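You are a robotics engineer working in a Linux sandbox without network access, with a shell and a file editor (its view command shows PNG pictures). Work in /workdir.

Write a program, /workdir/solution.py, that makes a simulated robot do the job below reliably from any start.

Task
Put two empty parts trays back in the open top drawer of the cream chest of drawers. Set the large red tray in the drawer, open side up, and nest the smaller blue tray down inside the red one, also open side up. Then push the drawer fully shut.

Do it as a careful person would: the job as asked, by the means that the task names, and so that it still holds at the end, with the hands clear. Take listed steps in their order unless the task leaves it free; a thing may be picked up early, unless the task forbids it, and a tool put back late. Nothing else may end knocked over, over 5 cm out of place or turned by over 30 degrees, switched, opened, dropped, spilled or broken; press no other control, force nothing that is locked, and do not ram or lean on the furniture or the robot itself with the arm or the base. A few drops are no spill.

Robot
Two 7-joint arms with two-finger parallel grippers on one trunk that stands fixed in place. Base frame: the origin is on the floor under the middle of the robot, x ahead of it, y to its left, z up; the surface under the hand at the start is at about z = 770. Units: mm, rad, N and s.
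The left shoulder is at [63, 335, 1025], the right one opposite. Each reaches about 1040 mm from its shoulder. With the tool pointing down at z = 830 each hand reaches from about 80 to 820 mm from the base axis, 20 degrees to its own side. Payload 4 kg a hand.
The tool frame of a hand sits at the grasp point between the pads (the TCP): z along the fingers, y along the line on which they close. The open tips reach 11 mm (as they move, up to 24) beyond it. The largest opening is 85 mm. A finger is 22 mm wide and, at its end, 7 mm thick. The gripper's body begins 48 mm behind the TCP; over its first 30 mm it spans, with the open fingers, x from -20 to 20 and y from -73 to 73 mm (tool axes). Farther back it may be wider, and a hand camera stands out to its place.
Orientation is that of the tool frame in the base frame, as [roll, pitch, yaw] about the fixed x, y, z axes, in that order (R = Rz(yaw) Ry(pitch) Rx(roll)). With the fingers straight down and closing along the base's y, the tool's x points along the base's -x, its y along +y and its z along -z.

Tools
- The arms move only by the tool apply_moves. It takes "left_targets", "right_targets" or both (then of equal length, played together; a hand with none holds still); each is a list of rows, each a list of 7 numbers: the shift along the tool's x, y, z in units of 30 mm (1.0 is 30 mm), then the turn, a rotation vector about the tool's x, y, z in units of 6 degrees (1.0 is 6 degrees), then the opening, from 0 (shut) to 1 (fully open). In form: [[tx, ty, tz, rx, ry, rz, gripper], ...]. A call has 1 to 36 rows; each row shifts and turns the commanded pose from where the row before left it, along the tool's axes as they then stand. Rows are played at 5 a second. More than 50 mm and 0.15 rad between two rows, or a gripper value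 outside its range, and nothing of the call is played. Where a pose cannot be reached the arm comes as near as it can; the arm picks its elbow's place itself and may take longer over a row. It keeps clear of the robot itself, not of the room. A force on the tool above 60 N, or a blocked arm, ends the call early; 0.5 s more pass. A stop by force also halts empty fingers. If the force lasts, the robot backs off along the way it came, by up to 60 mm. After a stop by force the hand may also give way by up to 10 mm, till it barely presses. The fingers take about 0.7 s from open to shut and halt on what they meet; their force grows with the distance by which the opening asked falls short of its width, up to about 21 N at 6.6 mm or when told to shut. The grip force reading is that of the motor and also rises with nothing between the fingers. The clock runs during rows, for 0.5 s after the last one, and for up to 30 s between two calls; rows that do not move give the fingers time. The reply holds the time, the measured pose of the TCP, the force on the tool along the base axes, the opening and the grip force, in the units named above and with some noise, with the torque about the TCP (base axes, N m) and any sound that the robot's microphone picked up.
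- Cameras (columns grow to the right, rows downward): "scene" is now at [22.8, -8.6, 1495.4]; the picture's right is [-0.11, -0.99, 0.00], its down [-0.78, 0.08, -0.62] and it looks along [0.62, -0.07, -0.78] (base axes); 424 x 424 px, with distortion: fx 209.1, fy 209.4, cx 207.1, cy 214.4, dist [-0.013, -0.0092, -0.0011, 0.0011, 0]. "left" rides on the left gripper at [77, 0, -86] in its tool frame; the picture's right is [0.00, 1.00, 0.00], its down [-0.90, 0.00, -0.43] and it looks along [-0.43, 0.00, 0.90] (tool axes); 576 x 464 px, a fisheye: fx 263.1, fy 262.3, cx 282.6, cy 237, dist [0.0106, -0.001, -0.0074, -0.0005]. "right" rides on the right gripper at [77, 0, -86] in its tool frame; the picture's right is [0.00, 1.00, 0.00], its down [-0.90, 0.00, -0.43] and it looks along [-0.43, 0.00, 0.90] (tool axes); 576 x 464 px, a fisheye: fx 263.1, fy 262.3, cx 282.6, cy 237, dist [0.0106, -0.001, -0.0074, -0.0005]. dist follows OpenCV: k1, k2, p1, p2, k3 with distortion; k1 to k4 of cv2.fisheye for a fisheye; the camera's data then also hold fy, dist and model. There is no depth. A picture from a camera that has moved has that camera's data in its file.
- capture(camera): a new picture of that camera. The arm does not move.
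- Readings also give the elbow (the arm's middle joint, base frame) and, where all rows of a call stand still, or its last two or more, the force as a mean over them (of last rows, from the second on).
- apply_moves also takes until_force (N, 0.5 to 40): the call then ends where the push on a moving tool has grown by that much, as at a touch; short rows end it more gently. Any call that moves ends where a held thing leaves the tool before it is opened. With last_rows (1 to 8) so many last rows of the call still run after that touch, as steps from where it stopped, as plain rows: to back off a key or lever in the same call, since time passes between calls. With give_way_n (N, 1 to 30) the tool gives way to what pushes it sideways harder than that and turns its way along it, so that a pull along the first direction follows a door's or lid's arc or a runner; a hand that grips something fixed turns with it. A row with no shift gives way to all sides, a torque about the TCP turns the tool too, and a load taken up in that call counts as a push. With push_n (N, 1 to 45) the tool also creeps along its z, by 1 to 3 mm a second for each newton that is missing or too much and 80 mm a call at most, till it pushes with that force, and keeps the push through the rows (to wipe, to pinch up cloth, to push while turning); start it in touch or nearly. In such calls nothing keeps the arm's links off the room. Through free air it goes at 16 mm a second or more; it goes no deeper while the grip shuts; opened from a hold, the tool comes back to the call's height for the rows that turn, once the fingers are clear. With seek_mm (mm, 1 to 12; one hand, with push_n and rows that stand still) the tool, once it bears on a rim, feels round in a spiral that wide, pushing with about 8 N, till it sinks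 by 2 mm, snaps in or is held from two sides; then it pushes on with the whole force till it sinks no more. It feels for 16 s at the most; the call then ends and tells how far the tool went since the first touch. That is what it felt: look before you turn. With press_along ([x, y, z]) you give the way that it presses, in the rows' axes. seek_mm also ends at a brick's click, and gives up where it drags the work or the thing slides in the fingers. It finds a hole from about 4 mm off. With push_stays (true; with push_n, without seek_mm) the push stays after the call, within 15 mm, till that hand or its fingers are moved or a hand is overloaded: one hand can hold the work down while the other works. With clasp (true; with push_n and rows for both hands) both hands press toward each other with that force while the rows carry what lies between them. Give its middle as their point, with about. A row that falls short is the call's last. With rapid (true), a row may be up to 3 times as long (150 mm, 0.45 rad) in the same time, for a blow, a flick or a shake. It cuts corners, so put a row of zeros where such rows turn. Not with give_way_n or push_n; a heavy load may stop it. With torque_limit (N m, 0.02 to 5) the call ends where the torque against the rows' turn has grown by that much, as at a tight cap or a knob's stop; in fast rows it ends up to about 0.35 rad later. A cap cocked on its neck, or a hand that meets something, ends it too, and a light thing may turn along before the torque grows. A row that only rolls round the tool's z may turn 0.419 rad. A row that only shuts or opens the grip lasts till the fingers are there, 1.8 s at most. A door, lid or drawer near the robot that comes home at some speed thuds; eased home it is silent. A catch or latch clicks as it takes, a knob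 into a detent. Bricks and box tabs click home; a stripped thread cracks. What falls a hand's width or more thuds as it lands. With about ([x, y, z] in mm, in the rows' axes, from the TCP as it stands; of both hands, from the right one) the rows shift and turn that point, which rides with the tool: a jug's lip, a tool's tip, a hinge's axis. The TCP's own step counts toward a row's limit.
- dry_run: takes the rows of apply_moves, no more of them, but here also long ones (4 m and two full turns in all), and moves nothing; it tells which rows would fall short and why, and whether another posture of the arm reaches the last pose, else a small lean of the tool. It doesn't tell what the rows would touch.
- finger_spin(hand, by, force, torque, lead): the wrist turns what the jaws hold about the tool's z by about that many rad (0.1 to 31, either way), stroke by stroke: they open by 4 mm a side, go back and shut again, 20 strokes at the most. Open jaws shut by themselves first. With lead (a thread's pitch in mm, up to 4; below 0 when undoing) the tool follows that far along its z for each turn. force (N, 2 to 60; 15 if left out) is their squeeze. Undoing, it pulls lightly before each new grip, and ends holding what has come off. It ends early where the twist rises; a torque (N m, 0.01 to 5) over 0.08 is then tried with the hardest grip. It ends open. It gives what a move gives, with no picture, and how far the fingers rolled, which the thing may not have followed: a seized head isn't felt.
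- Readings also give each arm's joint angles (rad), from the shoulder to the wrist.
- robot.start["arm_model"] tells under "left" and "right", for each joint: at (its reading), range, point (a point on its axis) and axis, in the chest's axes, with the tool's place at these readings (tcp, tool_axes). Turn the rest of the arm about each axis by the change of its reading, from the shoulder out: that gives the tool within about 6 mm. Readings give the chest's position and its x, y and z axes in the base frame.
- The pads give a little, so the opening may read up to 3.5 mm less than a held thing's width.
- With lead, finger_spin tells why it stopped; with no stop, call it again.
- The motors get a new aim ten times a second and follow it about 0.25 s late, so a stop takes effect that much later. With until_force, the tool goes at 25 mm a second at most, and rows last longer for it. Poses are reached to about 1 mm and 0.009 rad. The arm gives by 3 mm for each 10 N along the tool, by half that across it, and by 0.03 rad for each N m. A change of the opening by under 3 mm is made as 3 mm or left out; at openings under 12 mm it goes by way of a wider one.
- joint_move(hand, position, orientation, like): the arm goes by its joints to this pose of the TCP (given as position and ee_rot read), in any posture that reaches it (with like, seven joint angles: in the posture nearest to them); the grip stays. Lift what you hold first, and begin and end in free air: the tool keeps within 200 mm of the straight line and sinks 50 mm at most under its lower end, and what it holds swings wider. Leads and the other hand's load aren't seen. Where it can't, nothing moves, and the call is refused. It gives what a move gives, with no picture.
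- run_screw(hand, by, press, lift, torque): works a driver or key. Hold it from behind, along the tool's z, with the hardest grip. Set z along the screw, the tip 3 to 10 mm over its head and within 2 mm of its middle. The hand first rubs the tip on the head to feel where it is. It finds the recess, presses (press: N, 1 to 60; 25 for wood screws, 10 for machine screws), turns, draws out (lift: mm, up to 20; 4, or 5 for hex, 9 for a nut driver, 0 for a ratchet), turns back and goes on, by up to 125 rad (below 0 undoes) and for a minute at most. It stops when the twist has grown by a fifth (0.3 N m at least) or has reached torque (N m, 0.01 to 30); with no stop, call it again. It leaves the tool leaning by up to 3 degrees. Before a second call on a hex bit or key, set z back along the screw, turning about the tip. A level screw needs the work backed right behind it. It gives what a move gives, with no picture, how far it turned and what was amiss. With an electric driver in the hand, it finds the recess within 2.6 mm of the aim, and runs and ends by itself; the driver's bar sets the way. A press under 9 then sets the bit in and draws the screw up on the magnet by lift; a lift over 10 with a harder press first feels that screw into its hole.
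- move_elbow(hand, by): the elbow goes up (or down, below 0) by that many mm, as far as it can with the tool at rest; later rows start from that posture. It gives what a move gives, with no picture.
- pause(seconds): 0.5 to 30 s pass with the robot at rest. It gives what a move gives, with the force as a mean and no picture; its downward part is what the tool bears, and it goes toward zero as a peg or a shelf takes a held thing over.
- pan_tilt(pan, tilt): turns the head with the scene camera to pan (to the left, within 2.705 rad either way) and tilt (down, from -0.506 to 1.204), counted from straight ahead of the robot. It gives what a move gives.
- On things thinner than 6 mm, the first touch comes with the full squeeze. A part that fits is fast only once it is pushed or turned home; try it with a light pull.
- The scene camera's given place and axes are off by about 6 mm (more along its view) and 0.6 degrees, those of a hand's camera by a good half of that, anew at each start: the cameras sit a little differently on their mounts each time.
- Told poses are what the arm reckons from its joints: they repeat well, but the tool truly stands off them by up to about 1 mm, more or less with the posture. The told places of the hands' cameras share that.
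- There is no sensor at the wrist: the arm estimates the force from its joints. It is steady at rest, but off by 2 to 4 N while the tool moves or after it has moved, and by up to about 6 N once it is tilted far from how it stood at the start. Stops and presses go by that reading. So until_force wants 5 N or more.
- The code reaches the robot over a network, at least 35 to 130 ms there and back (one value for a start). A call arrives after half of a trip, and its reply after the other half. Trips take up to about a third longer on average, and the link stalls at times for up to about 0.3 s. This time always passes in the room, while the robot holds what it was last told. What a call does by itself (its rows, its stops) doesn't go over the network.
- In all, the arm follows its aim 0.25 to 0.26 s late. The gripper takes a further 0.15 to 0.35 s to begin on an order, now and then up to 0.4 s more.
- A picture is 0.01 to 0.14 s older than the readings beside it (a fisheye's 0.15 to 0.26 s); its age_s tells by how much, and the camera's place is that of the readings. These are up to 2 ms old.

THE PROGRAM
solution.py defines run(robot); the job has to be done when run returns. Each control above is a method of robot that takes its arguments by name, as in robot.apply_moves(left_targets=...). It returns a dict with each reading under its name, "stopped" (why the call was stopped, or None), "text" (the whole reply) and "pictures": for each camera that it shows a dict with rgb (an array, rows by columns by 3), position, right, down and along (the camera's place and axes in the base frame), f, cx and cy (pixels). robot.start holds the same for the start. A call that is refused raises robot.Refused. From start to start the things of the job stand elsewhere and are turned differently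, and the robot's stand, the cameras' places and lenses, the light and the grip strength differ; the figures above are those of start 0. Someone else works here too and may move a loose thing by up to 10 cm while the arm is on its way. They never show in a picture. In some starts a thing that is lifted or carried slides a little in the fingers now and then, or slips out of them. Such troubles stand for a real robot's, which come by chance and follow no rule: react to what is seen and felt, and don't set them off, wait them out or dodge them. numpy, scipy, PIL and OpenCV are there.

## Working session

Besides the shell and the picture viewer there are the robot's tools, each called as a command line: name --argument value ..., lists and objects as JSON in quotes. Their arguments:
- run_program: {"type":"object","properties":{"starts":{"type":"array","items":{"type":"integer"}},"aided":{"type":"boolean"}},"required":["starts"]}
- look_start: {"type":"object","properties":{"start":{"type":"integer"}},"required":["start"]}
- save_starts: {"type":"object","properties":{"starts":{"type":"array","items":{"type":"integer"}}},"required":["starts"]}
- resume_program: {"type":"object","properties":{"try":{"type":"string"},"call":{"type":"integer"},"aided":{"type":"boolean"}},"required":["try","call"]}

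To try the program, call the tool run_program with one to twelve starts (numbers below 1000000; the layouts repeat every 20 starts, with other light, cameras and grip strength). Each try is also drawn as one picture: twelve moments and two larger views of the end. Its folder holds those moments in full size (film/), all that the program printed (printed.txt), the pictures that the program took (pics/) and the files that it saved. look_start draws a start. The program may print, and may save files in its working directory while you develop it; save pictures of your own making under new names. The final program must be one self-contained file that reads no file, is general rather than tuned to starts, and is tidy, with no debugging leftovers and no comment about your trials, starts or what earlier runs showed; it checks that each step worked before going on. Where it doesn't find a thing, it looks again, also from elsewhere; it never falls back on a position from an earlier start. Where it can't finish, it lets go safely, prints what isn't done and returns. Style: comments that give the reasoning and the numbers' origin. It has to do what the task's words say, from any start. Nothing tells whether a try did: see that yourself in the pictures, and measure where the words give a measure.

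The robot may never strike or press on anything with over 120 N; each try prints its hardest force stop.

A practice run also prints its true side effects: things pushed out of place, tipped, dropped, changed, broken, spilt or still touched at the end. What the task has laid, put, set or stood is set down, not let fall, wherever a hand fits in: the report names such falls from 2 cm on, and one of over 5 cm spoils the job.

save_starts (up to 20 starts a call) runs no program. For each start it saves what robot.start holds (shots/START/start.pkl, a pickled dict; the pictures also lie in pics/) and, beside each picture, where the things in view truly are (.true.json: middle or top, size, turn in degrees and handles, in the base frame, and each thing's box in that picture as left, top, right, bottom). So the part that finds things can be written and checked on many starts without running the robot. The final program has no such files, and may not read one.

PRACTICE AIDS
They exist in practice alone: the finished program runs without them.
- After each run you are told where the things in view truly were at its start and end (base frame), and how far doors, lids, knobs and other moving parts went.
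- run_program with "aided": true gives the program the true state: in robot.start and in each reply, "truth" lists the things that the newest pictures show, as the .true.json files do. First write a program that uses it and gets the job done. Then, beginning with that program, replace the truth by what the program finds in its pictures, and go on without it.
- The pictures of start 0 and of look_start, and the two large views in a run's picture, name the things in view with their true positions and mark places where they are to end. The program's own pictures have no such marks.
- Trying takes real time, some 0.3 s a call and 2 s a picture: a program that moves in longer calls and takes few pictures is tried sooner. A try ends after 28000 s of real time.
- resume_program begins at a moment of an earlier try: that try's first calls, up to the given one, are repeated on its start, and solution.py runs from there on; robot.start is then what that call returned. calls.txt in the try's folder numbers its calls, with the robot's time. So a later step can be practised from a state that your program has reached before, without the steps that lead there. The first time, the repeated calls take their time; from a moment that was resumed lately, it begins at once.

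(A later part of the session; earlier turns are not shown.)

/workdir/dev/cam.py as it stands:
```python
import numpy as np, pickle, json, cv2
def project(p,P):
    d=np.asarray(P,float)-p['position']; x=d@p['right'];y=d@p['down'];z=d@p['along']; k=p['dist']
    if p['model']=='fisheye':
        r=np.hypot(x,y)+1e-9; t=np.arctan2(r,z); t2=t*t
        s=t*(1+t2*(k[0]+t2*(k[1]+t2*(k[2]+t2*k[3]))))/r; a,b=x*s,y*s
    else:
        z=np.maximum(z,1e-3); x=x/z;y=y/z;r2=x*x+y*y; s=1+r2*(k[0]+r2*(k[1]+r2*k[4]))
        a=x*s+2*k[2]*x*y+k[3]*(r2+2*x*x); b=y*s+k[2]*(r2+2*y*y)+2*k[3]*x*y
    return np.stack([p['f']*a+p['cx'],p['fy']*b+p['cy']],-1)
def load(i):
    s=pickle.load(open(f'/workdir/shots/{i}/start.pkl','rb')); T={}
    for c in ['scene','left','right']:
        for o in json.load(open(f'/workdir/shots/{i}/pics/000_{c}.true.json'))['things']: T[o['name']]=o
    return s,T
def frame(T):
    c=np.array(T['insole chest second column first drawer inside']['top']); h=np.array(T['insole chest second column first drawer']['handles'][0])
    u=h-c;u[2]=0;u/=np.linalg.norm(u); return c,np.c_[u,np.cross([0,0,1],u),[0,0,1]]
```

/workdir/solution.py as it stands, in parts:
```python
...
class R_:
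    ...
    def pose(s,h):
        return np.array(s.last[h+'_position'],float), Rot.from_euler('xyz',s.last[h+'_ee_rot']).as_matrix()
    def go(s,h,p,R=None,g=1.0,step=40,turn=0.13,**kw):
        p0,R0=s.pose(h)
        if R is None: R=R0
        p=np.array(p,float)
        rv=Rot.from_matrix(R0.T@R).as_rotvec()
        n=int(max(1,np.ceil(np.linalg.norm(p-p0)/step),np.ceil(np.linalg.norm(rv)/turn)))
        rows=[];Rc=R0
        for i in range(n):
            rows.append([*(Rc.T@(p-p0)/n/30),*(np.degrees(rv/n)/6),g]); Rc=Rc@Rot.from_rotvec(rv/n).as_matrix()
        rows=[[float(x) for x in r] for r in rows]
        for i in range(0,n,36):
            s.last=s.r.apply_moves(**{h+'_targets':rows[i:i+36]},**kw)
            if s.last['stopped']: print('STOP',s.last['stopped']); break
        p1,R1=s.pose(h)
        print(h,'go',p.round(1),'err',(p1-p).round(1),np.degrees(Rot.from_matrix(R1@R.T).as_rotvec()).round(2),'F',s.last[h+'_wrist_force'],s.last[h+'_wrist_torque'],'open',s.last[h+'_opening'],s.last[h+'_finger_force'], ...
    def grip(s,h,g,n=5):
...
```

View /workdir/m0.png

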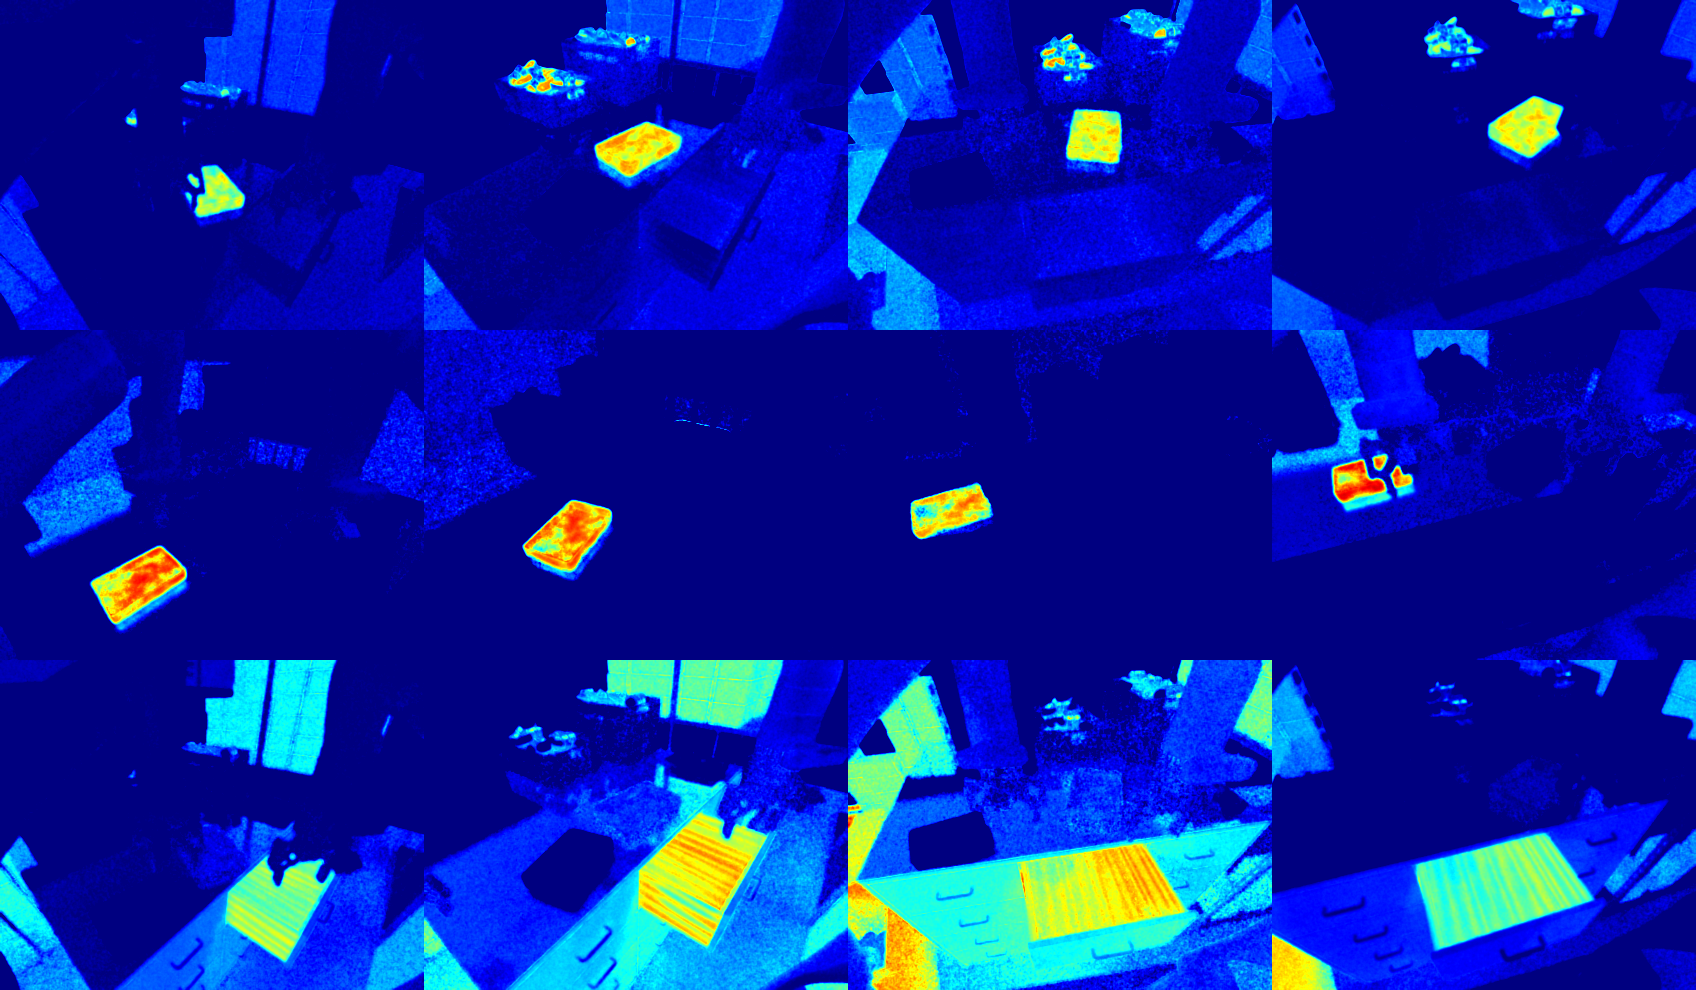

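```bash
cd /workdir; cat > dev/p1_geometry.py <<'EOF'
"""Nest the red and the blue tray in the open drawer, then push the drawer shut.

The chest and the trays are found by fitting their outlines to the pictures. A tray is
pinched by one wall. Only a grip on a short wall leaves the hand room in the drawer, so a
tray that cannot be taken that way is first set down at a handier place on the chest.
Every move of a tray starts from a fresh look and is checked by another one, so a tray that
was shifted or has slipped is simply taken up again from where it lies.

Lengths are in mm, angles in rad, forces in N. A pose is a 4 x 4 matrix in the base frame.
"""
from collections import namedtuple
from itertools import product

import cv2
import numpy as np
from numpy.linalg import inv, norm
from scipy.ndimage import map_coordinates
from scipy.spatial.transform import Rotation

DEG = np.pi / 180
HANDS = ("left", "right")

# Outer length, width and height of the trays. A tray's frame lies in the middle of its
# underside, with x along its length. The green tray only has to be kept clear of.
TRAY_SIZE = {"red": (300, 200, 50), "blue": (250, 160, 40), "green": (300, 180, 40)}
TRAY_WALL, TRAY_FLOOR, TRAY_CORNER = 5, 7, 15

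# The chest's frame lies on the front edge of its top, over the middle of the drawer, with x
# the way the drawer opens and z up. These are the furniture's own measures.
CHEST_HALF_WIDTH = 760
CHEST_HEIGHT = 1000       # only seeds the search: the robot stands up to 10 mm higher or lower
DRAWER_FLOOR, DRAWER_SIDE_TOP, DRAWER_FRONT_TOP = -228, -49, -30
DRAWER_HALF_WIDTH = 214   # inside
DRAWER_INNER_FRONT = -44  # x of the inside of the front wall when shut
DRAWER_FACE = -5          # x of the front's face when shut: the top overhangs it a little

FINGER_TIP = 24           # the nearly shut tips reach this far beyond the TCP
FULL_OPENING = 85


class GiveUp(Exception):
    """The job cannot go on; the message says why."""


# ---------------------------------------------------------------------------- geometry

def pose_at(position=(0, 0, 0), turn=(0, 0, 0)):
    """A pose from a position and a rotation vector."""
    pose = np.eye(4)
    pose[:3, :3] = Rotation.from_rotvec(turn).as_matrix()
    pose[:3, 3] = position
    return pose


def carry(pose, points):
    """Points given in the frame of a pose (or of each of many), in the outer frame."""
    return np.asarray(points) @ pose[..., :3, :3].swapaxes(-1, -2) + pose[..., None, :3, 3]


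def turn_of(pose):
    return Rotation.from_matrix(pose[:3, :3]).as_rotvec()


def yaw_of(pose):
    return np.arctan2(pose[..., 1, 0], pose[..., 0, 0])


def tilt_of(pose):
    return np.arccos(np.clip(pose[2, 2], -1, 1))


def unit(vectors):
    return vectors / (norm(vectors, axis=-1, keepdims=True) + 1e-9)


def grid(*axes):
    """All combinations of the given coordinates, one point a row."""
    return np.stack(np.meshgrid(*axes, indexing="ij"), -1).reshape(-1, len(axes)).astype(float)


class Box:
    """A box between two corners in the frame of a pose: an obstacle to hands and to sight."""

    def __init__(self, pose, low, high):
        self.into = inv(pose)
        self.low, self.high = np.minimum(low, high), np.maximum(low, high)

    def distance(self, points):
        """Distance of points from the box, below zero inside it."""
        local = carry(self.into, points)
        beyond = np.maximum(self.low - local, local - self.high)
        return norm(np.maximum(beyond, 0), axis=-1) + np.minimum(beyond.max(-1), 0)

    def hides(self, eye, points):
        """Whether the lines of sight from the eye to the points pass through the box."""
        start = carry(self.into, [eye])
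        way = carry(self.into, points) - start + 1e-9
        a, b = (self.low - start) / way, (self.high - start) / way
        enter, leave = np.minimum(a, b).max(-1), np.maximum(a, b).min(-1)
        return (enter < leave) & (enter < 1) & (leave > 0)


def tray_box(colour, pose, margin=0):
    length, width, height = TRAY_SIZE[colour]
    return Box(pose, np.array([-length / 2, -width / 2, 0]) - margin,
               np.array([length / 2, width / 2, height]) + margin)


def tray_corners(colour, z=0):
    length, width, _ = TRAY_SIZE[colour]
    return grid([-length / 2, length / 2], [-width / 2, width / 2], [z])


class Chest(namedtuple("Chest", "pose out")):
    """The chest's pose, and how far its drawer stands out."""

    def solids(self, wall=12):
        """Top, fronts and drawer as boxes. The drawer's sides are 12 mm thick; a thicker
        wall keeps sparse sample points from straddling them."""
        face, inner = self.out + DRAWER_FACE, self.out + DRAWER_INNER_FRONT
        spans = [((-800, -CHEST_HALF_WIDTH, -25), (0, CHEST_HALF_WIDTH, 0)),
                 ((face - 18, -247, -255), (face, 247, DRAWER_FRONT_TOP)),
                 ((inner, -226, -240), (face, 226, DRAWER_SIDE_TOP)),
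                 ((-500, -226, DRAWER_FLOOR - wall), (face, 226, DRAWER_FLOOR))]
        for side in (-1, 1):
            spans += [((-800, side * 250, -900), (DRAWER_FACE, side * CHEST_HALF_WIDTH, -25)),
                      ((-500, side * DRAWER_HALF_WIDTH, -240),
                       (face, side * (DRAWER_HALF_WIDTH + wall), DRAWER_SIDE_TOP))]
        return [Box(self.pose, low, high) for low, high in spans]


def tool_pose(readings, hand):
    turn = Rotation.from_euler("xyz", readings[hand + "_ee_rot"]).as_rotvec()
    return pose_at(readings[hand + "_position"], turn)


class Arm:
    """Shoulder, link lengths and joint limits of one arm, from the robot's own model."""

    def __init__(self, start, hand):
        model = start["arm_model"][hand]
        point = np.array(model["point"])
        self.hand = hand
        self.shoulder = start["chest position"] + point[1] @ np.array(start["chest axes"])
        self.upper, self.fore = norm(point[3] - point[1]), norm(point[5] - point[3])
        self.wrist_to_tcp = norm(model["tcp"] - point[5])
        self.limit = np.array(model["range"])[:, 1]

    def outline(self, readings):
        """Boxes a little larger than the arm and its hand, to tell what they hide."""
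        tool = tool_pose(readings, self.hand)
        pad = readings[self.hand + "_opening"] / 2
        boxes = [Box(tool, (-24, -45, -100), (24, 45, -42)),       # palm
                 Box(tool, (-42, -42, -165), (42, 42, -92)),       # motor
                 Box(tool, (30, -52, -170), (78, 52, -135)),       # housing on the wrist
                 Box(tool, (30, -22, -125), (106, 22, -90))]       # camera, behind its lens
        for side in (-1, 1):
            boxes += [Box(tool, (-17, side * (pad - 5), -45), (17, side * (pad + 18), 28)),
                      Box(tool, (-24, side * pad, -45), (24, side * (pad / 2 + 56), -8)),
                      Box(tool, (-24, 0, -80), (24, side * (pad / 4 + 68), -35))]
        joints = [self.shoulder - (0, 0, 280), self.shoulder, readings[self.hand + "_elbow"],
                  *carry(tool, [(0, 0, -self.wrist_to_tcp), (0, 0, -190)])]
        for a, b in zip(joints, joints[1:]):
            along = np.subtract(b, a)
            turn = Rotation.align_vectors([along], [(0, 0, 1)])[0].as_rotvec()
            boxes.append(Box(pose_at(a, turn), (-52, -52, -45), (52, 52, norm(along) + 45)))
        return boxes

    def posture(self, tools):
        """For tool poses: the angle left to the nearest joint stop, and the wrist's roll.

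        The elbow is taken to stand above the line from shoulder to wrist, which is about
        where the arm keeps it.
        """
        x, z = tools[..., :3, 0], tools[..., :3, 2]
        span = tools[..., :3, 3] - self.wrist_to_tcp * z - self.shoulder
        length, ahead = norm(span, axis=-1), unit(span)
        up = unit((0, 0, 1) - ahead * ahead[..., 2:])
        cos_elbow = (length**2 - self.upper**2 - self.fore**2) / (2 * self.upper * self.fore)
        elbow = np.arccos(np.clip(cos_elbow, -1, 1))
        dip = np.arctan2(self.upper * np.sin(elbow), self.fore + self.upper * np.cos(elbow))
        forearm = ahead * np.cos(dip)[..., None] - up * np.sin(dip)[..., None]
        bend = np.arccos(np.clip((forearm * z).sum(-1), -1, 1))
        roll = np.arctan2((np.cross(forearm, x) * z).sum(-1), (forearm * x).sum(-1))
        # A straight elbow and a straight wrist are singular, so they count as stops too.
        slack = np.minimum.reduce([elbow - 0.3, self.limit[3] - elbow,
                                   bend - 0.3, self.limit[5] - bend])
        return slack, roll
EOF
cat > dev/p2_vision.py <<'EOF'
# ---------------------------------------------------------------------------- vision

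def colour_channels(rgb):
    """Maps from 0 to about 1 in which each sought thing stands out from its surroundings."""
    image = cv2.GaussianBlur(rgb.astype(np.float32), (0, 0), 0.6)
    # The robot, the chest's top and the floor are grey: dull pixels give the colour cast.
    some = image[::4, ::4].reshape(-1, 3)
    dull = some[(some.min(1) > 0.7 * some.max(1)) & (some.max(1) > 30) & (some.max(1) < 240)]
    if len(dull):
        image = image / np.median(dull / dull[:, 1:2], axis=0)
    r, g, b = image.transpose(2, 0, 1)

    def tray(excess, level):
        # The ratio is 0.3 or more on a tray, and about 0.1 on its mirror image in the
        # glossy top. The 40 keeps the grain of dark places from counting as colour.
        return np.clip((excess / (level + 40) - 0.1) / 0.2, 0, 1)

    return {"red": tray(np.minimum(r - 1.6 * g + 0.6 * b, r - b), r),  # nought on grey and wood
            "blue": tray(np.minimum.reduce([b - r, 3 * (g - r), 3 * (b - g)]), b),  # not violet
            "green": tray(g - np.maximum(r, b), g),
            "wood": np.clip(np.minimum(r - b, 2 * (g - b)) / (r + 40) / 0.3, 0, 1),
            "pale": np.log(b + 20),
            "dark": -np.log(r + 20)}


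class View:
    """One picture, with its camera and the boxes of the robot that stand in its way."""

    def __init__(self, camera, picture, screens):
        self.camera, self.picture, self.screens = camera, picture, screens
        self.eye = np.array(picture["position"], float)
        self.axes = np.array([picture["right"], picture["down"], picture["along"]], float)
        self.channels = colour_channels(np.asarray(picture["rgb"]))

    def project(self, points, mount=np.zeros(6)):
        """Pixels of points; mount is a small shift and turn of the camera on its mount."""
        local = (points - self.eye) @ self.axes.T - mount[:3]
        x, y, z = (local - np.cross(mount[3:], local)).T
        p = self.picture
        k = p["dist"]
        if p["model"] == "fisheye":
            radius = np.hypot(x, y) + 1e-9
            angle = np.arctan2(radius, z)
            a2 = np.minimum(angle, 1.3)**2
            scale = angle * (1 + a2 * (k[0] + a2 * (k[1] + a2 * (k[2] + a2 * k[3])))) / radius
            u, v = x * scale, y * scale
        else:
            x, y = x / np.maximum(z, 1), y / np.maximum(z, 1)
            r2 = np.minimum(x * x + y * y, 3)  # the lens formulas hold within the picture only
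            scale = 1 + r2 * (k[0] + r2 * (k[1] + r2 * k[4]))
            u = x * scale + 2 * k[2] * x * y + k[3] * (r2 + 2 * x * x)
            v = y * scale + 2 * k[3] * x * y + k[2] * (r2 + 2 * y * y)
        return np.stack([p["f"] * u + p["cx"], p["fy"] * v + p["cy"]], -1)

    def sees(self, points, screens=()):
        """Which points lie in the picture, hidden neither by the robot nor by the screens."""
        pixels = self.project(points)
        size = self.channels["red"].shape[::-1]
        seen = ((pixels > 3) & (pixels < np.subtract(size, 4))).all(-1)
        seen &= unit(points - self.eye) @ self.axes[2] > np.cos(61 * DEG)  # a fisheye's rim
        for box in [*self.screens, *screens]:
            seen[seen] = ~box.hides(self.eye, points[seen])
        return seen

    def read(self, channel, pixels):
        return map_coordinates(self.channels[channel], [pixels[..., 1], pixels[..., 0]],
                               order=1, mode="nearest")


# Points on an outline, each with the outline's direction and a direction into the thing,
# the channel in which the thing stands out, and whether it slides with the drawer.
Edge = namedtuple("Edge", "points along inward channel slides")

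# support: the share of the visible outline that lies on an edge in the pictures.
# spread: the uncertainty that is left in x, y, z, the three turns and the drawer's way.
Fit = namedtuple("Fit", "pose out support spread")


def silhouette(low, high, eye, corner=0.0, spacing=8):
    """Outline of an upright box with rounded corners as an eye sees it, in the box's frame."""
    low, high = np.array(low, float), np.array(high, float)
    middle, half = (low + high) / 2, (high - low) / 2 - (corner, corner, 0)
    points, normals = [], []
    for quarter in range(4):
        normal, along, bevel = (np.array([np.cos(a), np.sin(a), 0])
                                for a in (quarter + np.array([0, 1, 0.5])) * np.pi / 2)
        depth, reach = abs(normal) @ half, abs(along) @ half
        steps = np.linspace(-reach, reach, 2 * int(reach / spacing) + 3)[1:-1]
        points += [*(normal * (depth + corner) + along * steps[:, None])]
        normals += [normal] * len(steps)
        if corner:
            points.append(normal * depth + along * reach + bevel * corner)
            normals.append(bevel)
    points, normals = np.array(points) + middle, np.array(normals)
    # Seen from above, a wall that faces the eye ends at its foot, any other at its rim.
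    faces_eye = ((eye - points) * normals).sum(1) > 0
    points[:, 2] = np.where(faces_eye == (eye[2] > middle[2]), low[2], high[2])
    return points, np.cross((0, 0, 1), normals), unit(middle - points)


def find_edges(view, edge, pose, screens, reach):
    """Search the picture across the outline, reach mm to each side, for the thing's border.

    Gives the outline's points that have a border near them, the pixels of that border, the
    search directions, their uncertainty in pixels, and how many points were in sight.
    """
    points = carry(pose, edge.points)
    # The sight test is made just outside the outline, so that a thing doesn't hide itself.
    outside = carry(pose, edge.points - 3 * np.sign(edge.inward))
    seen = view.sees(outside, screens)
    points = points[seen]
    pixels = view.project(points)
    along = view.project(carry(pose, (edge.points + edge.along)[seen])) - pixels
    inward = view.project(carry(pose, (edge.points + edge.inward)[seen])) - pixels
    outward = unit(along[:, ::-1] * (1, -1))
    outward *= -np.sign((outward * inward).sum(1, keepdims=True))
    per_mm = view.picture["f"] / norm(points - view.eye, axis=1)
    share = np.linspace(-1, 1, 41)
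    offsets = np.clip(reach * per_mm, 2.5, 40)[:, None] * share
    line = pixels[:, None] + offsets[..., None] * outward[:, None]
    step = 1.2 * outward[:, None]
    drop = view.read(edge.channel, line - step) - view.read(edge.channel, line + step)
    best = (drop * (1 - 0.4 * share**2)).argmax(1)  # of two like edges, take the nearer
    rows = np.arange(len(best))
    near_best = abs(offsets - offsets[rows, best, None]) < 2
    weight = np.maximum(drop - 0.6 * drop[rows, best, None], 0) * near_best + 1e-9
    border = pixels + ((weight * offsets).sum(1) / weight.sum(1))[:, None] * outward
    found = drop[rows, best] > 0.2
    noise = np.hypot(0.6, per_mm)  # of the picture, and 1 mm of the model's rounded edges
    return edge.points[seen][found], border[found], outward[found], noise[found], seen.sum()


def fit_outline(views, model, pose, freedom, out=0.0, reaches=(30, 20, 12, 7, 5)):
    """Move a model until its outline lies on the edges in all views.

    model(eye, pose, out) gives the outline's Edges and the boxes that may hide them.
    freedom says how far x, y, z, the three turns and the drawer's way may be off. Each
    camera's seat on its mount is fitted along, within its stated tolerance.
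    """
    cameras = sorted({view.camera for view in views})
    prior = np.concatenate([freedom] + [np.repeat((5, 0.5 * DEG) if camera == "scene"
                                                  else (2.5, 0.25 * DEG), 3) for camera in cameras])
    x = np.zeros(len(prior))  # in units of the prior

    def misses(x, match):
        view, slides, points, border, outward, noise = match
        change = x * prior
        first = 7 + 6 * cameras.index(view.camera)
        points = carry(pose @ pose_at(change[:3], change[3:6]), points + (slides * change[6], 0, 0))
        return ((view.project(points, change[first:first + 6]) - border) * outward).sum(1) / noise

    for reach in reaches:
        change = x * prior
        now = pose @ pose_at(change[:3], change[3:6])
        matches, in_sight = [], 0
        for view in views:
            edges, screens = model(carry(inv(now), [view.eye])[0], now, out + change[6])
            for edge in edges:
                points, *rest, count = find_edges(view, edge, now, screens, reach)
                in_sight += count
                if len(points):
                    matches.append((view, edge.slides, points - (edge.slides * change[6], 0, 0), *rest))
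        for _ in range(3):
            normal, slope = np.eye(len(x)), x.copy()
            for match in matches:
                miss = misses(x, match)
                first = 7 + 6 * cameras.index(match[0].camera)
                jacobian = np.zeros((len(miss), len(x)))
                for i in [*range(7), *range(first, first + 6)]:
                    jacobian[:, i] = (misses(x + 1e-3 * np.eye(len(x))[i], match) - miss) / 1e-3
                # Far misses are other things' edges. Neighbouring points share their errors,
                # so each counts for only a fifth of a measurement.
                weighted = jacobian.T * 0.2 / (1 + (miss / max(1, reach / 6))**2)
                normal += weighted @ jacobian
                slope += weighted @ miss
            x -= np.linalg.solve(normal, slope)
    change = x * prior
    on_edge = sum((abs(misses(x, match)) < 2).sum() for match in matches)
    return Fit(pose @ pose_at(change[:3], change[3:6]), out + change[6],
               on_edge / max(in_sight, 20), np.sqrt(np.diag(inv(normal))) * prior)


def chest_model(eye, pose, out):
    """The front edge of the dark top, the drawer's wooden box and its cream front."""
    face = out + DRAWER_FACE
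    top = silhouette((-800, -CHEST_HALF_WIDTH, -5), (0, CHEST_HALF_WIDTH, 0), eye, spacing=16)
    wood = silhouette((0, -226, -240), (face - 18, 226, DRAWER_SIDE_TOP), eye)
    front = silhouette((face - 18, -247, -255), (face, 247, DRAWER_FRONT_TOP), eye, spacing=10)
    edges = [Edge(*(part[top[0][:, 0] > -1] for part in top), "dark", 0),
             Edge(*(part[abs(wood[0][:, 1]) > 225] for part in wood), "wood", 1),
             Edge(*front, "pale", 1)]
    return edges, Chest(pose, out).solids()


def fit_chest(views, chest, reaches=(30, 20, 12, 7, 5)):
    freedom = (40, 40, 10, 1e-4, 1e-4, 5 * DEG, 40)  # it stands level
    return fit_outline(views, chest_model, chest.pose, freedom, chest.out, reaches)


def search_chest(view):
    """Find the chest in a picture of the head camera, knowing nothing of where it stands."""
    def mean(channel, points):
        flat = points.reshape(-1, 3)
        seen = view.sees(flat)
        values = np.where(seen, view.read(channel, view.project(flat)), np.nan)
        return values.reshape(points.shape[:-1])

    # The top's front edge is the long line with dark behind it and cream or wood before it.
    along = np.arange(-1000, 1001, 40)
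    lines = np.array([pose_at(turn=(0, 0, yaw)) @ pose_at((-away, 0, CHEST_HEIGHT))
                      for yaw, away in grid(np.arange(110, 251, 2) * DEG, np.arange(150, 900, 15))])
    behind, before = (mean("dark", carry(lines, grid([x], along, [0]))) for x in (-16, 16))
    score = np.nansum(np.clip(behind - before, -0.8, 0.8), axis=1)
    fits = []
    for _ in range(3):
        line = lines[score.argmax()]
        score[norm(lines[:, :3, 3] - line[:3, 3], axis=1) < 70] = -np.inf
        # The drawer is the patch of wood before that line; it slides out by 420 mm at most.
        places = grid(np.arange(200, 421, 10), np.arange(-800, 801, 10))
        across = np.linspace(-200, 200, 9)
        inside, around = [], []
        for out, y in places:
            deep = np.linspace(30, out - 45, 5)
            inside.append(grid(deep, y + across, [DRAWER_SIDE_TOP]))
            around.append([*grid([out - 8, out + 15], y + across, [DRAWER_FRONT_TOP]),
                           *grid(deep, [y - 250, y + 250], [DRAWER_SIDE_TOP, -240])])
        inside, around = (np.nan_to_num(mean("wood", carry(line, points)), nan=0.5).mean(1)
                          for points in (inside, around))
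        out, y = places[(inside - around).argmax()]
        fits.append(fit_chest([view], Chest(line @ pose_at((0, y, 0)), out)))
    return max(fits, key=lambda fit: fit.support)
EOF
cat > dev/build.py <<'EOF'
import glob,sys
parts=sorted(glob.glob('/workdir/dev/p[0-9]_*.py'))
s='\n\n'.join(open(p).read() for p in parts)
open('/workdir/dev/sol.py','w').write(s)
for extra in sys.argv[1:]: s+='\n\n'+open('/workdir/dev/'+extra).read()
open('/workdir/solution.py','w').write(s)
EOF
cat > dev/util.py <<'EOF'
import sys,time; sys.path.insert(0,'/workdir/dev')
from sol import *
import sol, pickle
from cam import load
np.set_printoptions(precision=1,suppress=True,linewidth=200)
NAMES={'red':'reject tray','blue':'strap tray','green':'passed sample tray'}
def true_chest(T):
    d=T['insole chest second column first drawer']; c=np.array(T['insole chest second column first drawer inside']['top']); h=np.array(d['handles'][0])
    return Chest(pose_at(c,(0,0,np.arctan2(h[1]-c[1],h[0]-c[0])))@pose_at((264-d['now'],0,228)),d['now'])
def true_tray(T,col):
    t=T.get(NAMES[col])
    return None if t is None else pose_at(np.array(t['centre'])-(0,0,t['size'][2]/2),(0,0,t['yaw']*DEG))
def err(a,b):
    d=inv(b)@a; y=(yaw_of(d)/DEG+90)%180-90
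    return np.array([*d[:3,3],y,tilt_of(d)/DEG])
def start_views(s):
    sc=[b for h in HANDS for b in Arm(s,h).outline(s)]
    return {c:View(c,p,sc) for c,p in s['pictures'].items()}
def draw(view,items,sc=2):
    im=cv2.resize(view.picture['rgb'][...,::-1],None,fx=sc,fy=sc,interpolation=cv2.INTER_CUBIC)
    for model,pose,out in items:
        E,S=model(carry(inv(pose),[view.eye])[0],pose,out)
        for e in E:
            P=carry(pose,e.points); seen=view.sees(carry(pose,e.points-3*np.sign(e.inward)),S)
            for p,v in zip(view.project(P),seen):
                if abs(p).max()<2000: cv2.circle(im,tuple(((p+.5)*sc-.5).round().astype(int).tolist()),1,(0,255,0) if v else (255,0,255),-1)
    return im
def mont(ims,cols,out='/workdir/m0.png'):
    h=max(i.shape[0] for i in ims);w=max(i.shape[1] for i in ims)
    M=np.zeros((h*((len(ims)+cols-1)//cols),w*cols,3),np.uint8)
    for k,i in enumerate(ims): M[h*(k//cols):h*(k//cols)+i.shape[0],w*(k%cols):w*(k%cols)+i.shape[1]]=i
    cv2.imwrite(out,M)
EOF
cat > dev/t3.py <<'EOF'
from util import *
for i in range(20):
    s,T=load(i); V=start_views(s); tc=true_chest(T); t=time.time()
    f=search_chest(V['scene']); t=time.time()-t
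    g=fit_chest(list(V.values()),Chest(f.pose,f.out))
    print(i,err(f.pose,tc.pose)[:4],round(f.out),round(f.support,2),'|',err(g.pose,tc.pose)[:4],round(g.out,1),round(g.support,2),g.spread[:3],round(t,1))
    if i==6: mont([draw(v,[(chest_model,g.pose,g.out)],1.5) for v in list(V.values())[:2]],2)
EOF
python3 dev/build.py; python3 dev/t3.py
```

```text
0 [ 18.1 -11.4  10.5  -0.1] 294 0.8 | [ 3.6  2.2  8.4 -0.2] 299.5 0.74 [2.4 2.3 2.1] 4.9
1 [  8.4 -11.9   9.7   0.3] 296 0.77 | [ 6.9 -1.8  6.5  0.3] 295.7 0.83 [2.2 2.  1.9] 5.2
2 [ 6.   3.1  7.9 -0.7] 297 0.89 | [ 2.7  1.6  3.4 -0.1] 296.9 0.87 [2.1 2.  1.8] 5.0
3 [ 12.7 -11.9  11.8   0.2] 297 0.73 | [ 2.4 -0.2 10.1 -0.3] 298.5 0.78 [2.3 2.2 2. ] 5.0
4 [ 0.2  0.1  2.3 -0.5] 297 0.83 | [ 6.8 -0.2  4.4  0.1] 297.7 0.84 [2.2 2.1 1.9] 4.6
5 [ 3.5 -1.8  5.9  0.7] 365 0.58 | [-1.9  2.7  5.  -0.1] 367.3 0.66 [2.3 2.2 2.2] 4.7
6 [  -9.8 -136.6  -10.5   -0. ] 312 0.63 | [  -6.8 -159.8   -8.4    0. ] 310.2 0.53 [3.9 5.4 4.7] 4.7
7 [  -4.9 -118.6    1.6    0.1] 305 0.61 | [  -1.3 -128.     0.7   -0. ] 305.1 0.58 [ 3.5 33.4  5.4] 4.3
8 [12.6 11.2  9.6 -0.1] 298 0.85 | [ 5.7  2.4 11.3 -0.3] 298.4 0.76 [2.2 2.  1.9] 4.8
9 [23.1 -5.9 10.4 -0.4] 294 0.78 | [ 6.5 -2.1 15.   0.3] 297.1 0.8 [2.2 2.1 1.9] 5.1
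10 [ 16.4 -16.3   8.2   0.2] 276 0.43 | [5.8 3.  7.2 0.1] 299.3 0.58 [2.3 2.2 1.9] 5.3
11 [ 17.2 -16.8  14.9   0.5] 293 0.74 | [-4.9 -0.5  3.   0.5] 302.6 0.72 [4.5 3.  4. ] 4.8
12 [ 13.8 -12.6  17.4   0.4] 291 0.77 | [ 6.   0.1  6.  -0.3] 296.7 0.79 [2.2 2.1 1.9] 5.3
13 [ 18.  -20.3  11.    0.1] 293 0.77 | [ 5.6 -4.8  2.9 -0. ] 297.3 0.76 [2.3 2.1 2. ] 5.3
14 [ 15.6 -14.8  13.    0.4] 293 0.77 | [-0.4 -1.   1.4  0.3] 299.7 0.81 [2.4 2.3 2. ] 5.4
15 [14.2 -6.3  3.1  0.4] 290 0.81 | [ 5.4  4.1  7.6 -0.2] 298.5 0.81 [2.3 2.2 1.9] 4.7
16 [ 11.  -10.7   8.2   0.1] 295 0.82 | [ 0.9  0.9  7.5 -0.1] 298.0 0.86 [2.2 2.1 1.9] 4.9
17 [ 13.6 -19.   13.6   0.8] 297 0.8 | [ 9.2 -0.5  9.9  0. ] 297.3 0.81 [2.2 2.  1.9] 4.7
18 [ 9.7 -4.8  5.7 -0.4] 364 0.58 | [ 4.9  0.5  7.2 -0.1] 340.0 0.6 [2.2 2.1 1.9] 5.3
19 [ -14.2 -103.1   -7.5    0.6] 312 0.67 | [  -5.9 -115.9   -3.9    0.3] 306.2 0.58 [3.1 4.3 3.1] 4.6
```

View /workdir/m0.png

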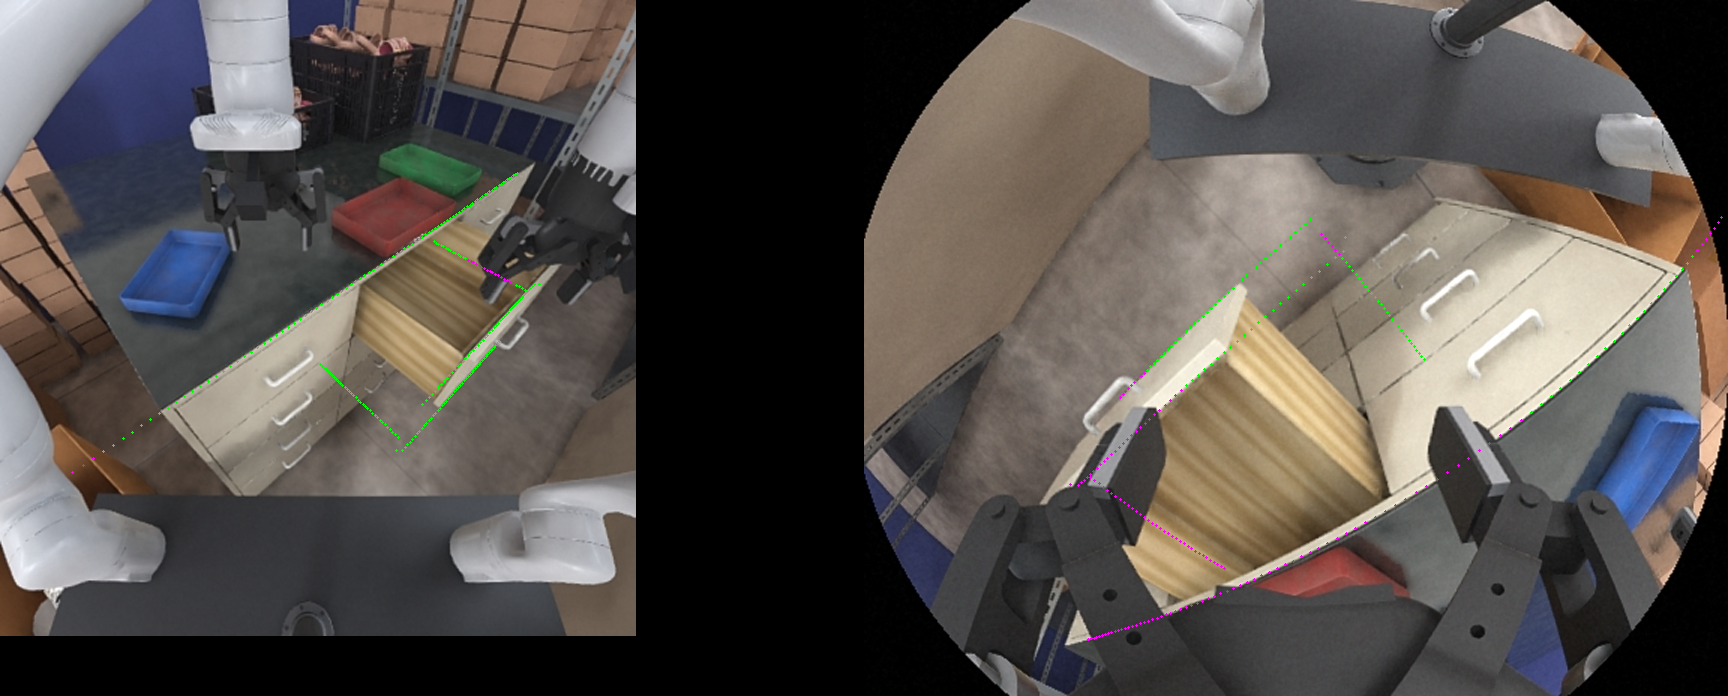

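```bash
cd /workdir; cat > dev/t4.py <<'EOF'
from util import *
from scipy.optimize import least_squares
D=[]
for i in range(20):
    s,T=load(i); D+=[(v,true_chest(T)) for v in start_views(s).values()]
def fitedge(name,axis,ab,rng,inw,ch,cond):
    ab=np.array(ab,float)
    def pts(ab):
        t=np.linspace(*rng,30); return grid([ab[0]],t,[ab[1]]) if axis=='y' else grid(t,[ab[0]],[ab[1]])
    for reach in (20,14,12):
        M=[]
        for v,c in D:
            for sg in ((1,) if axis=='y' else (1,-1)):
                F=np.array([1,sg,1]); eye=carry(inv(c.pose),[v.eye])[0]*F
                if not cond(eye): continue
                P=pts(ab)*F; e=Edge(P,np.tile([0,1,0] if axis=='y' else [1,0,0],(30,1)),np.tile(np.array(inw)*F,(30,1)),ch,0)
                p,b,o,n,k=find_edges(v,e,c.pose,c.solids()[:1] if name[:3]!='top' else [],reach)
                if len(p)>10: M.append((v,c,p,b,o,F))
        def res(d):
            r=[]
            for v,c,p,b,o,F in M:
                W=carry(c.pose,p+np.array([d[0],0,d[1]] if axis=='y' else [0,d[0],d[1]])*F)
                r.append(np.median(((v.project(W)-b)*o).sum(1)*norm(W-v.eye,axis=1)/v.picture['f'])/(2 if v.camera=='scene' else 1))
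            return np.r_[r,d*0.05]
        r=least_squares(res,[0,0.],loss='soft_l1',f_scale=3); ab+=r.x
    print(name,ab,'n',len(M),'sd',np.sqrt(np.diag(inv(r.jac.T@r.jac)))*r.fun.std(),'rms',r.fun.std().round(1))
fitedge('top','y',(0,-5),(-600,600),(-1,0,1),'dark',lambda e:e[0]>50)
fitedge('top low','y',(-5,-25),(-190,190),(-1,0,1),'pale',lambda e:e[0]>50)
fitedge('side top','x',(230,-49),(30,240),(0,-1,-1),'wood',lambda e:e[1]<200)
fitedge('side foot','x',(230,-240),(30,240),(0,-1,1),'wood',lambda e:e[1]>270)
fitedge('panel back top','y',(277,-30),(-200,200),(1,0,-1),'pale',lambda e:e[0]>290)
fitedge('panel foot','y',(295,-255),(-200,200),(-1,0,1),'pale',lambda e:e[0]>320)
fitedge('panel front top','y',(295,-30),(-200,200),(-1,0,-1),'pale',lambda e:e[0]<285)
EOF
python3 dev/t4.py
```

```text
top [ 2. -0.] n 52 sd [5.  6.3] rms 2.9
top low [  6.1 -13.9] n 52 sd [4.7 6.2] rms 3.0
side top [231.5 -51. ] n 83 sd [1.5 2.3] rms 3.6
side foot [ 232.4 -242. ] n 12 sd [2.7 5.6] rms 3.0
panel back top [280.9 -18.5] n 26 sd [1.2 4.8] rms 2.2
panel foot [ 299.6 -240.3] n 18 sd [ 4.1 17.8] rms 2.9
panel front top [298.2 -31.4] n 29 sd [1.5 6.3] rms 3.0
```

```bash
cd /workdir; python3 - <<'EOF'
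p='dev/p1_geometry.py'; s=open(p).read()
s=s.replace("DRAWER_HALF_WIDTH = 214   # inside","DRAWER_HALF_INSIDE, DRAWER_HALF_OUTSIDE = 214, 232\nDRAWER_UNDERSIDE = -242")
s=s.replace("DRAWER_FACE = -5 ","DRAWER_FACE = -3 ")
a=s.index("    def solids(self"); b=s.index("def tool_pose")
s=s[:a]+'''    def front(self):
        """Corners of the drawer's cream front, a board of 494 x 222 x 18 mm."""
        face = self.out + DRAWER_FACE
        return (face - 18, -247, DRAWER_FRONT_TOP - 222), (face, 247, DRAWER_FRONT_TOP)

    def solids(self):
        """The top, the drawer's front, floor and sides, and the shut drawers beside it."""
        face, inner = self.out + DRAWER_FACE, self.out + DRAWER_INNER_FRONT
        outside = DRAWER_HALF_OUTSIDE
        spans = [((-800, -CHEST_HALF_WIDTH, -25), (0, CHEST_HALF_WIDTH, 0)),
                 self.front(),
                 ((inner, -outside, DRAWER_UNDERSIDE), (face, outside, DRAWER_SIDE_TOP)),
                 ((-500, -outside, DRAWER_UNDERSIDE), (face, outside, DRAWER_FLOOR))]
        for side in (-1, 1):
            spans += [((-500, side * DRAWER_HALF_INSIDE, DRAWER_UNDERSIDE),
                       (face, side * outside, DRAWER_SIDE_TOP)),
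                      ((-800, side * 250, -900), (DRAWER_FACE, side * CHEST_HALF_WIDTH, -25))]
        return [Box(self.pose, low, high) for low, high in spans]


'''+s[b:]
open(p,'w').write(s)
p='dev/p2_vision.py'; s=open(p).read()
s=s[:s.index("def chest_model")]+'''def chest_model(eye, pose, out):
    """The front edge of the dark top, the drawer's wooden sides and its cream front."""
    chest = Chest(pose, out)
    top = silhouette((-800, -CHEST_HALF_WIDTH, -3), (0, CHEST_HALF_WIDTH, 0), eye, spacing=16)
    wood = silhouette((0, -DRAWER_HALF_OUTSIDE, DRAWER_UNDERSIDE),
                      (max(out - 25, 0), DRAWER_HALF_OUTSIDE, DRAWER_SIDE_TOP), eye)
    edges = [Edge(*(part[top[0][:, 0] > -1] for part in top), "dark", 0),
             Edge(*(part[abs(wood[0][:, 1]) > DRAWER_HALF_OUTSIDE - 1] for part in wood), "wood", 1),
             Edge(*silhouette(*chest.front(), eye, spacing=10), "pale", 1)]
    return edges, chest.solids()


def fit_chest(views, chest, reaches=(30, 20, 12, 7, 5)):
    freedom = (40, 40, 10, 1e-4, 1e-4, 5 * DEG, 40)  # it stands level
    return fit_outline(views, chest_model, chest.pose, freedom, chest.out, reaches)


def search_chest(view):
    """Find the chest in a picture of the head camera, knowing nothing of where it stands."""
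    def contrast(channel, poses, inside, outside):
        step = view.values(channel, carry(poses, inside)) - view.values(channel, carry(poses, outside))
        return np.nansum(np.clip(step, -0.8, 0.8), axis=-1)

    # The top's front edge is the long line with dark behind it and cream or wood before it.
    along = np.arange(-1000, 1001, 50)
    lines = np.array([pose_at((-away * np.cos(yaw), -away * np.sin(yaw), CHEST_HEIGHT), (0, 0, yaw))
                      for yaw, away in grid(np.arange(110, 251, 2) * DEG, np.arange(150, 900, 15))])
    score = contrast("dark", lines, grid([-16], along, [0]), grid([16], along, [0]))
    fits = []
    for _ in range(3):
        line = lines[score.argmax()]
        score[norm(lines[:, :3, 3] - line[:3, 3], axis=1) < 70] = -np.inf
        # Along that line, the drawer is where wood ends on both sides: at the foot of a
        # side that faces the camera, else at its rim.
        eye = carry(inv(line), [view.eye])[0]
        places, sides = np.arange(-900, 901, 10), 0
        for side in (-1, 1):
            walls = np.array([grid(np.arange(30, 200, 20), [y],
                                   [DRAWER_UNDERSIDE if side * (eye[1] - y) > 0 else DRAWER_SIDE_TOP])
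                              for y in places + side * DRAWER_HALF_OUTSIDE])
            for gap in (15, 35):
                sides += contrast("wood", line, walls - (0, side * gap, 0), walls + (0, side * gap, 0))
        pose = line @ pose_at((0, places[sides.argmax()], 0))
        # It stands out (by 420 mm at the most) as far as the wood goes on.
        outs = np.arange(100, 431, 5)
        fronts = np.array([grid([out], np.linspace(-200, 200, 17), [DRAWER_FRONT_TOP]) for out in outs])
        ends = sum(contrast("wood", pose, fronts - (back, 0, 0), fronts - (10, 0, 0)) for back in (35, 50))
        fits.append(fit_chest([view], Chest(pose, outs[ends.argmax()])))
    return max(fits, key=lambda fit: fit.support)
'''
s=s.replace('''                               order=1, mode="nearest")
''','''                               order=1, mode="nearest")

    def values(self, channel, points, screens=()):
        """A channel's values where points show in the picture; NaN for points out of sight."""
        flat = points.reshape(-1, 3)
        values = np.where(self.sees(flat, screens), self.read(channel, self.project(flat)), np.nan)
        return values.reshape(points.shape[:-1])
''')
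open(p,'w').write(s)
EOF
python3 dev/build.py; python3 dev/t3.py
```

```text
0 [ 8.  -5.7  0.4 -0.1] 297 0.83 | [-0.8  4.3 -0.1 -0.2] 302.2 0.81 [2.3 2.2 2. ] 1.3
1 [-2.6 -9.   2.4  0.3] 299 0.81 | [-0.9  1.4 -3.9  0.3] 300.8 0.84 [2.2 2.  1.9] 1.2
2 [-9.5  2.1 -0.3 -0.7] 302 0.89 | [-4.7  0.8 -7.3 -0.1] 302.6 0.88 [2.2 2.  1.8] 1.1
3 [  4.7 -12.9   6.2   0.2] 300 0.74 | [-3.6  1.3  0.6 -0.3] 302.9 0.83 [2.2 2.1 1.9] 1.1
4 [-6.7  5.2 -9.2 -0.4] 300 0.82 | [-0.5  1.4 -5.6  0. ] 303.1 0.84 [2.2 2.1 1.9] 1.0
5 [-10.3  -3.9  -1.1   0.5] 306 0.83 | [-7.7 -0.4 -5.  -0.2] 303.5 0.86 [2.2 2.1 2. ] 1.2
6 [-5.  -2.9 -7.4 -0. ] 306 0.96 | [-4.1 -2.9 -5.8  0. ] 304.6 0.96 [3.1 2.4 3.1] 1.1
7 [-9.   6.7  0.2  0.5] 305 0.96 | [ 0.3 -3.4  1.3 -0.1] 300.7 0.95 [3.2 2.3 3.3] 1.1
8 [-2.4  7.3  3.  -0.2] 303 0.85 | [-1.2  0.9  2.  -0.3] 302.7 0.77 [2.3 2.  1.9] 1.2
9 [10.5 -0.8  2.7 -0.5] 299 0.79 | [ 0.  -0.1  5.1  0.3] 301.7 0.85 [2.2 2.1 1.9] 1.2
10 [ -8.2 -10.4   1.6   0.3] 296 0.75 | [-0.9  5.  -2.   0.1] 303.9 0.59 [2.3 2.2 2. ] 1.1
11 [  3.  -11.2   8.    0.4] 297 0.75 | [-8.   1.5 -2.   0.4] 303.4 0.79 [2.7 2.3 2.3] 1.2
12 [-0.7 -3.4  5.9  0.1] 297 0.87 | [-1.9  3.  -4.4 -0.3] 301.9 0.75 [2.3 2.1 1.9] 1.2
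13 [  4.4 -15.3   3.4   0. ] 297 0.8 | [-3.6 -0.7 -8.9  0. ] 302.8 0.79 [2.3 2.1 2. ] 1.2
14 [  2.6 -11.5   5.5   0.4] 297 0.78 | [-5.6 -1.2 -6.4  0.3] 302.6 0.85 [2.3 2.2 1.9] 1.3
15 [ 1.8 -2.2 -5.7  0.3] 294 0.83 | [ 1.2  2.  -0.4 -0.3] 300.9 0.86 [2.2 2.  1.9] 1.2
16 [-1.1 -6.6 -1.8  0.1] 300 0.84 | [-4.6  3.  -1.7 -0.1] 302.3 0.87 [2.2 2.1 1.8] 1.1
17 [  5.1 -14.1   3.3   0.9] 300 0.81 | [ 2.1  1.  -1.5 -0. ] 303.1 0.81 [2.2 2.  1.9] 1.0
18 [-1.5 -1.8 -4.9 -0.4] 303 0.8 | [-2.   0.2 -4.4 -0.1] 304.0 0.84 [2.2 2.  1.8] 1.2
19 [-13.8   2.4  -6.6   0.4] 306 0.95 | [-5.7 16.6 -5.   0.3] 303.6 0.84 [3.  3.  2.8] 1.1
```

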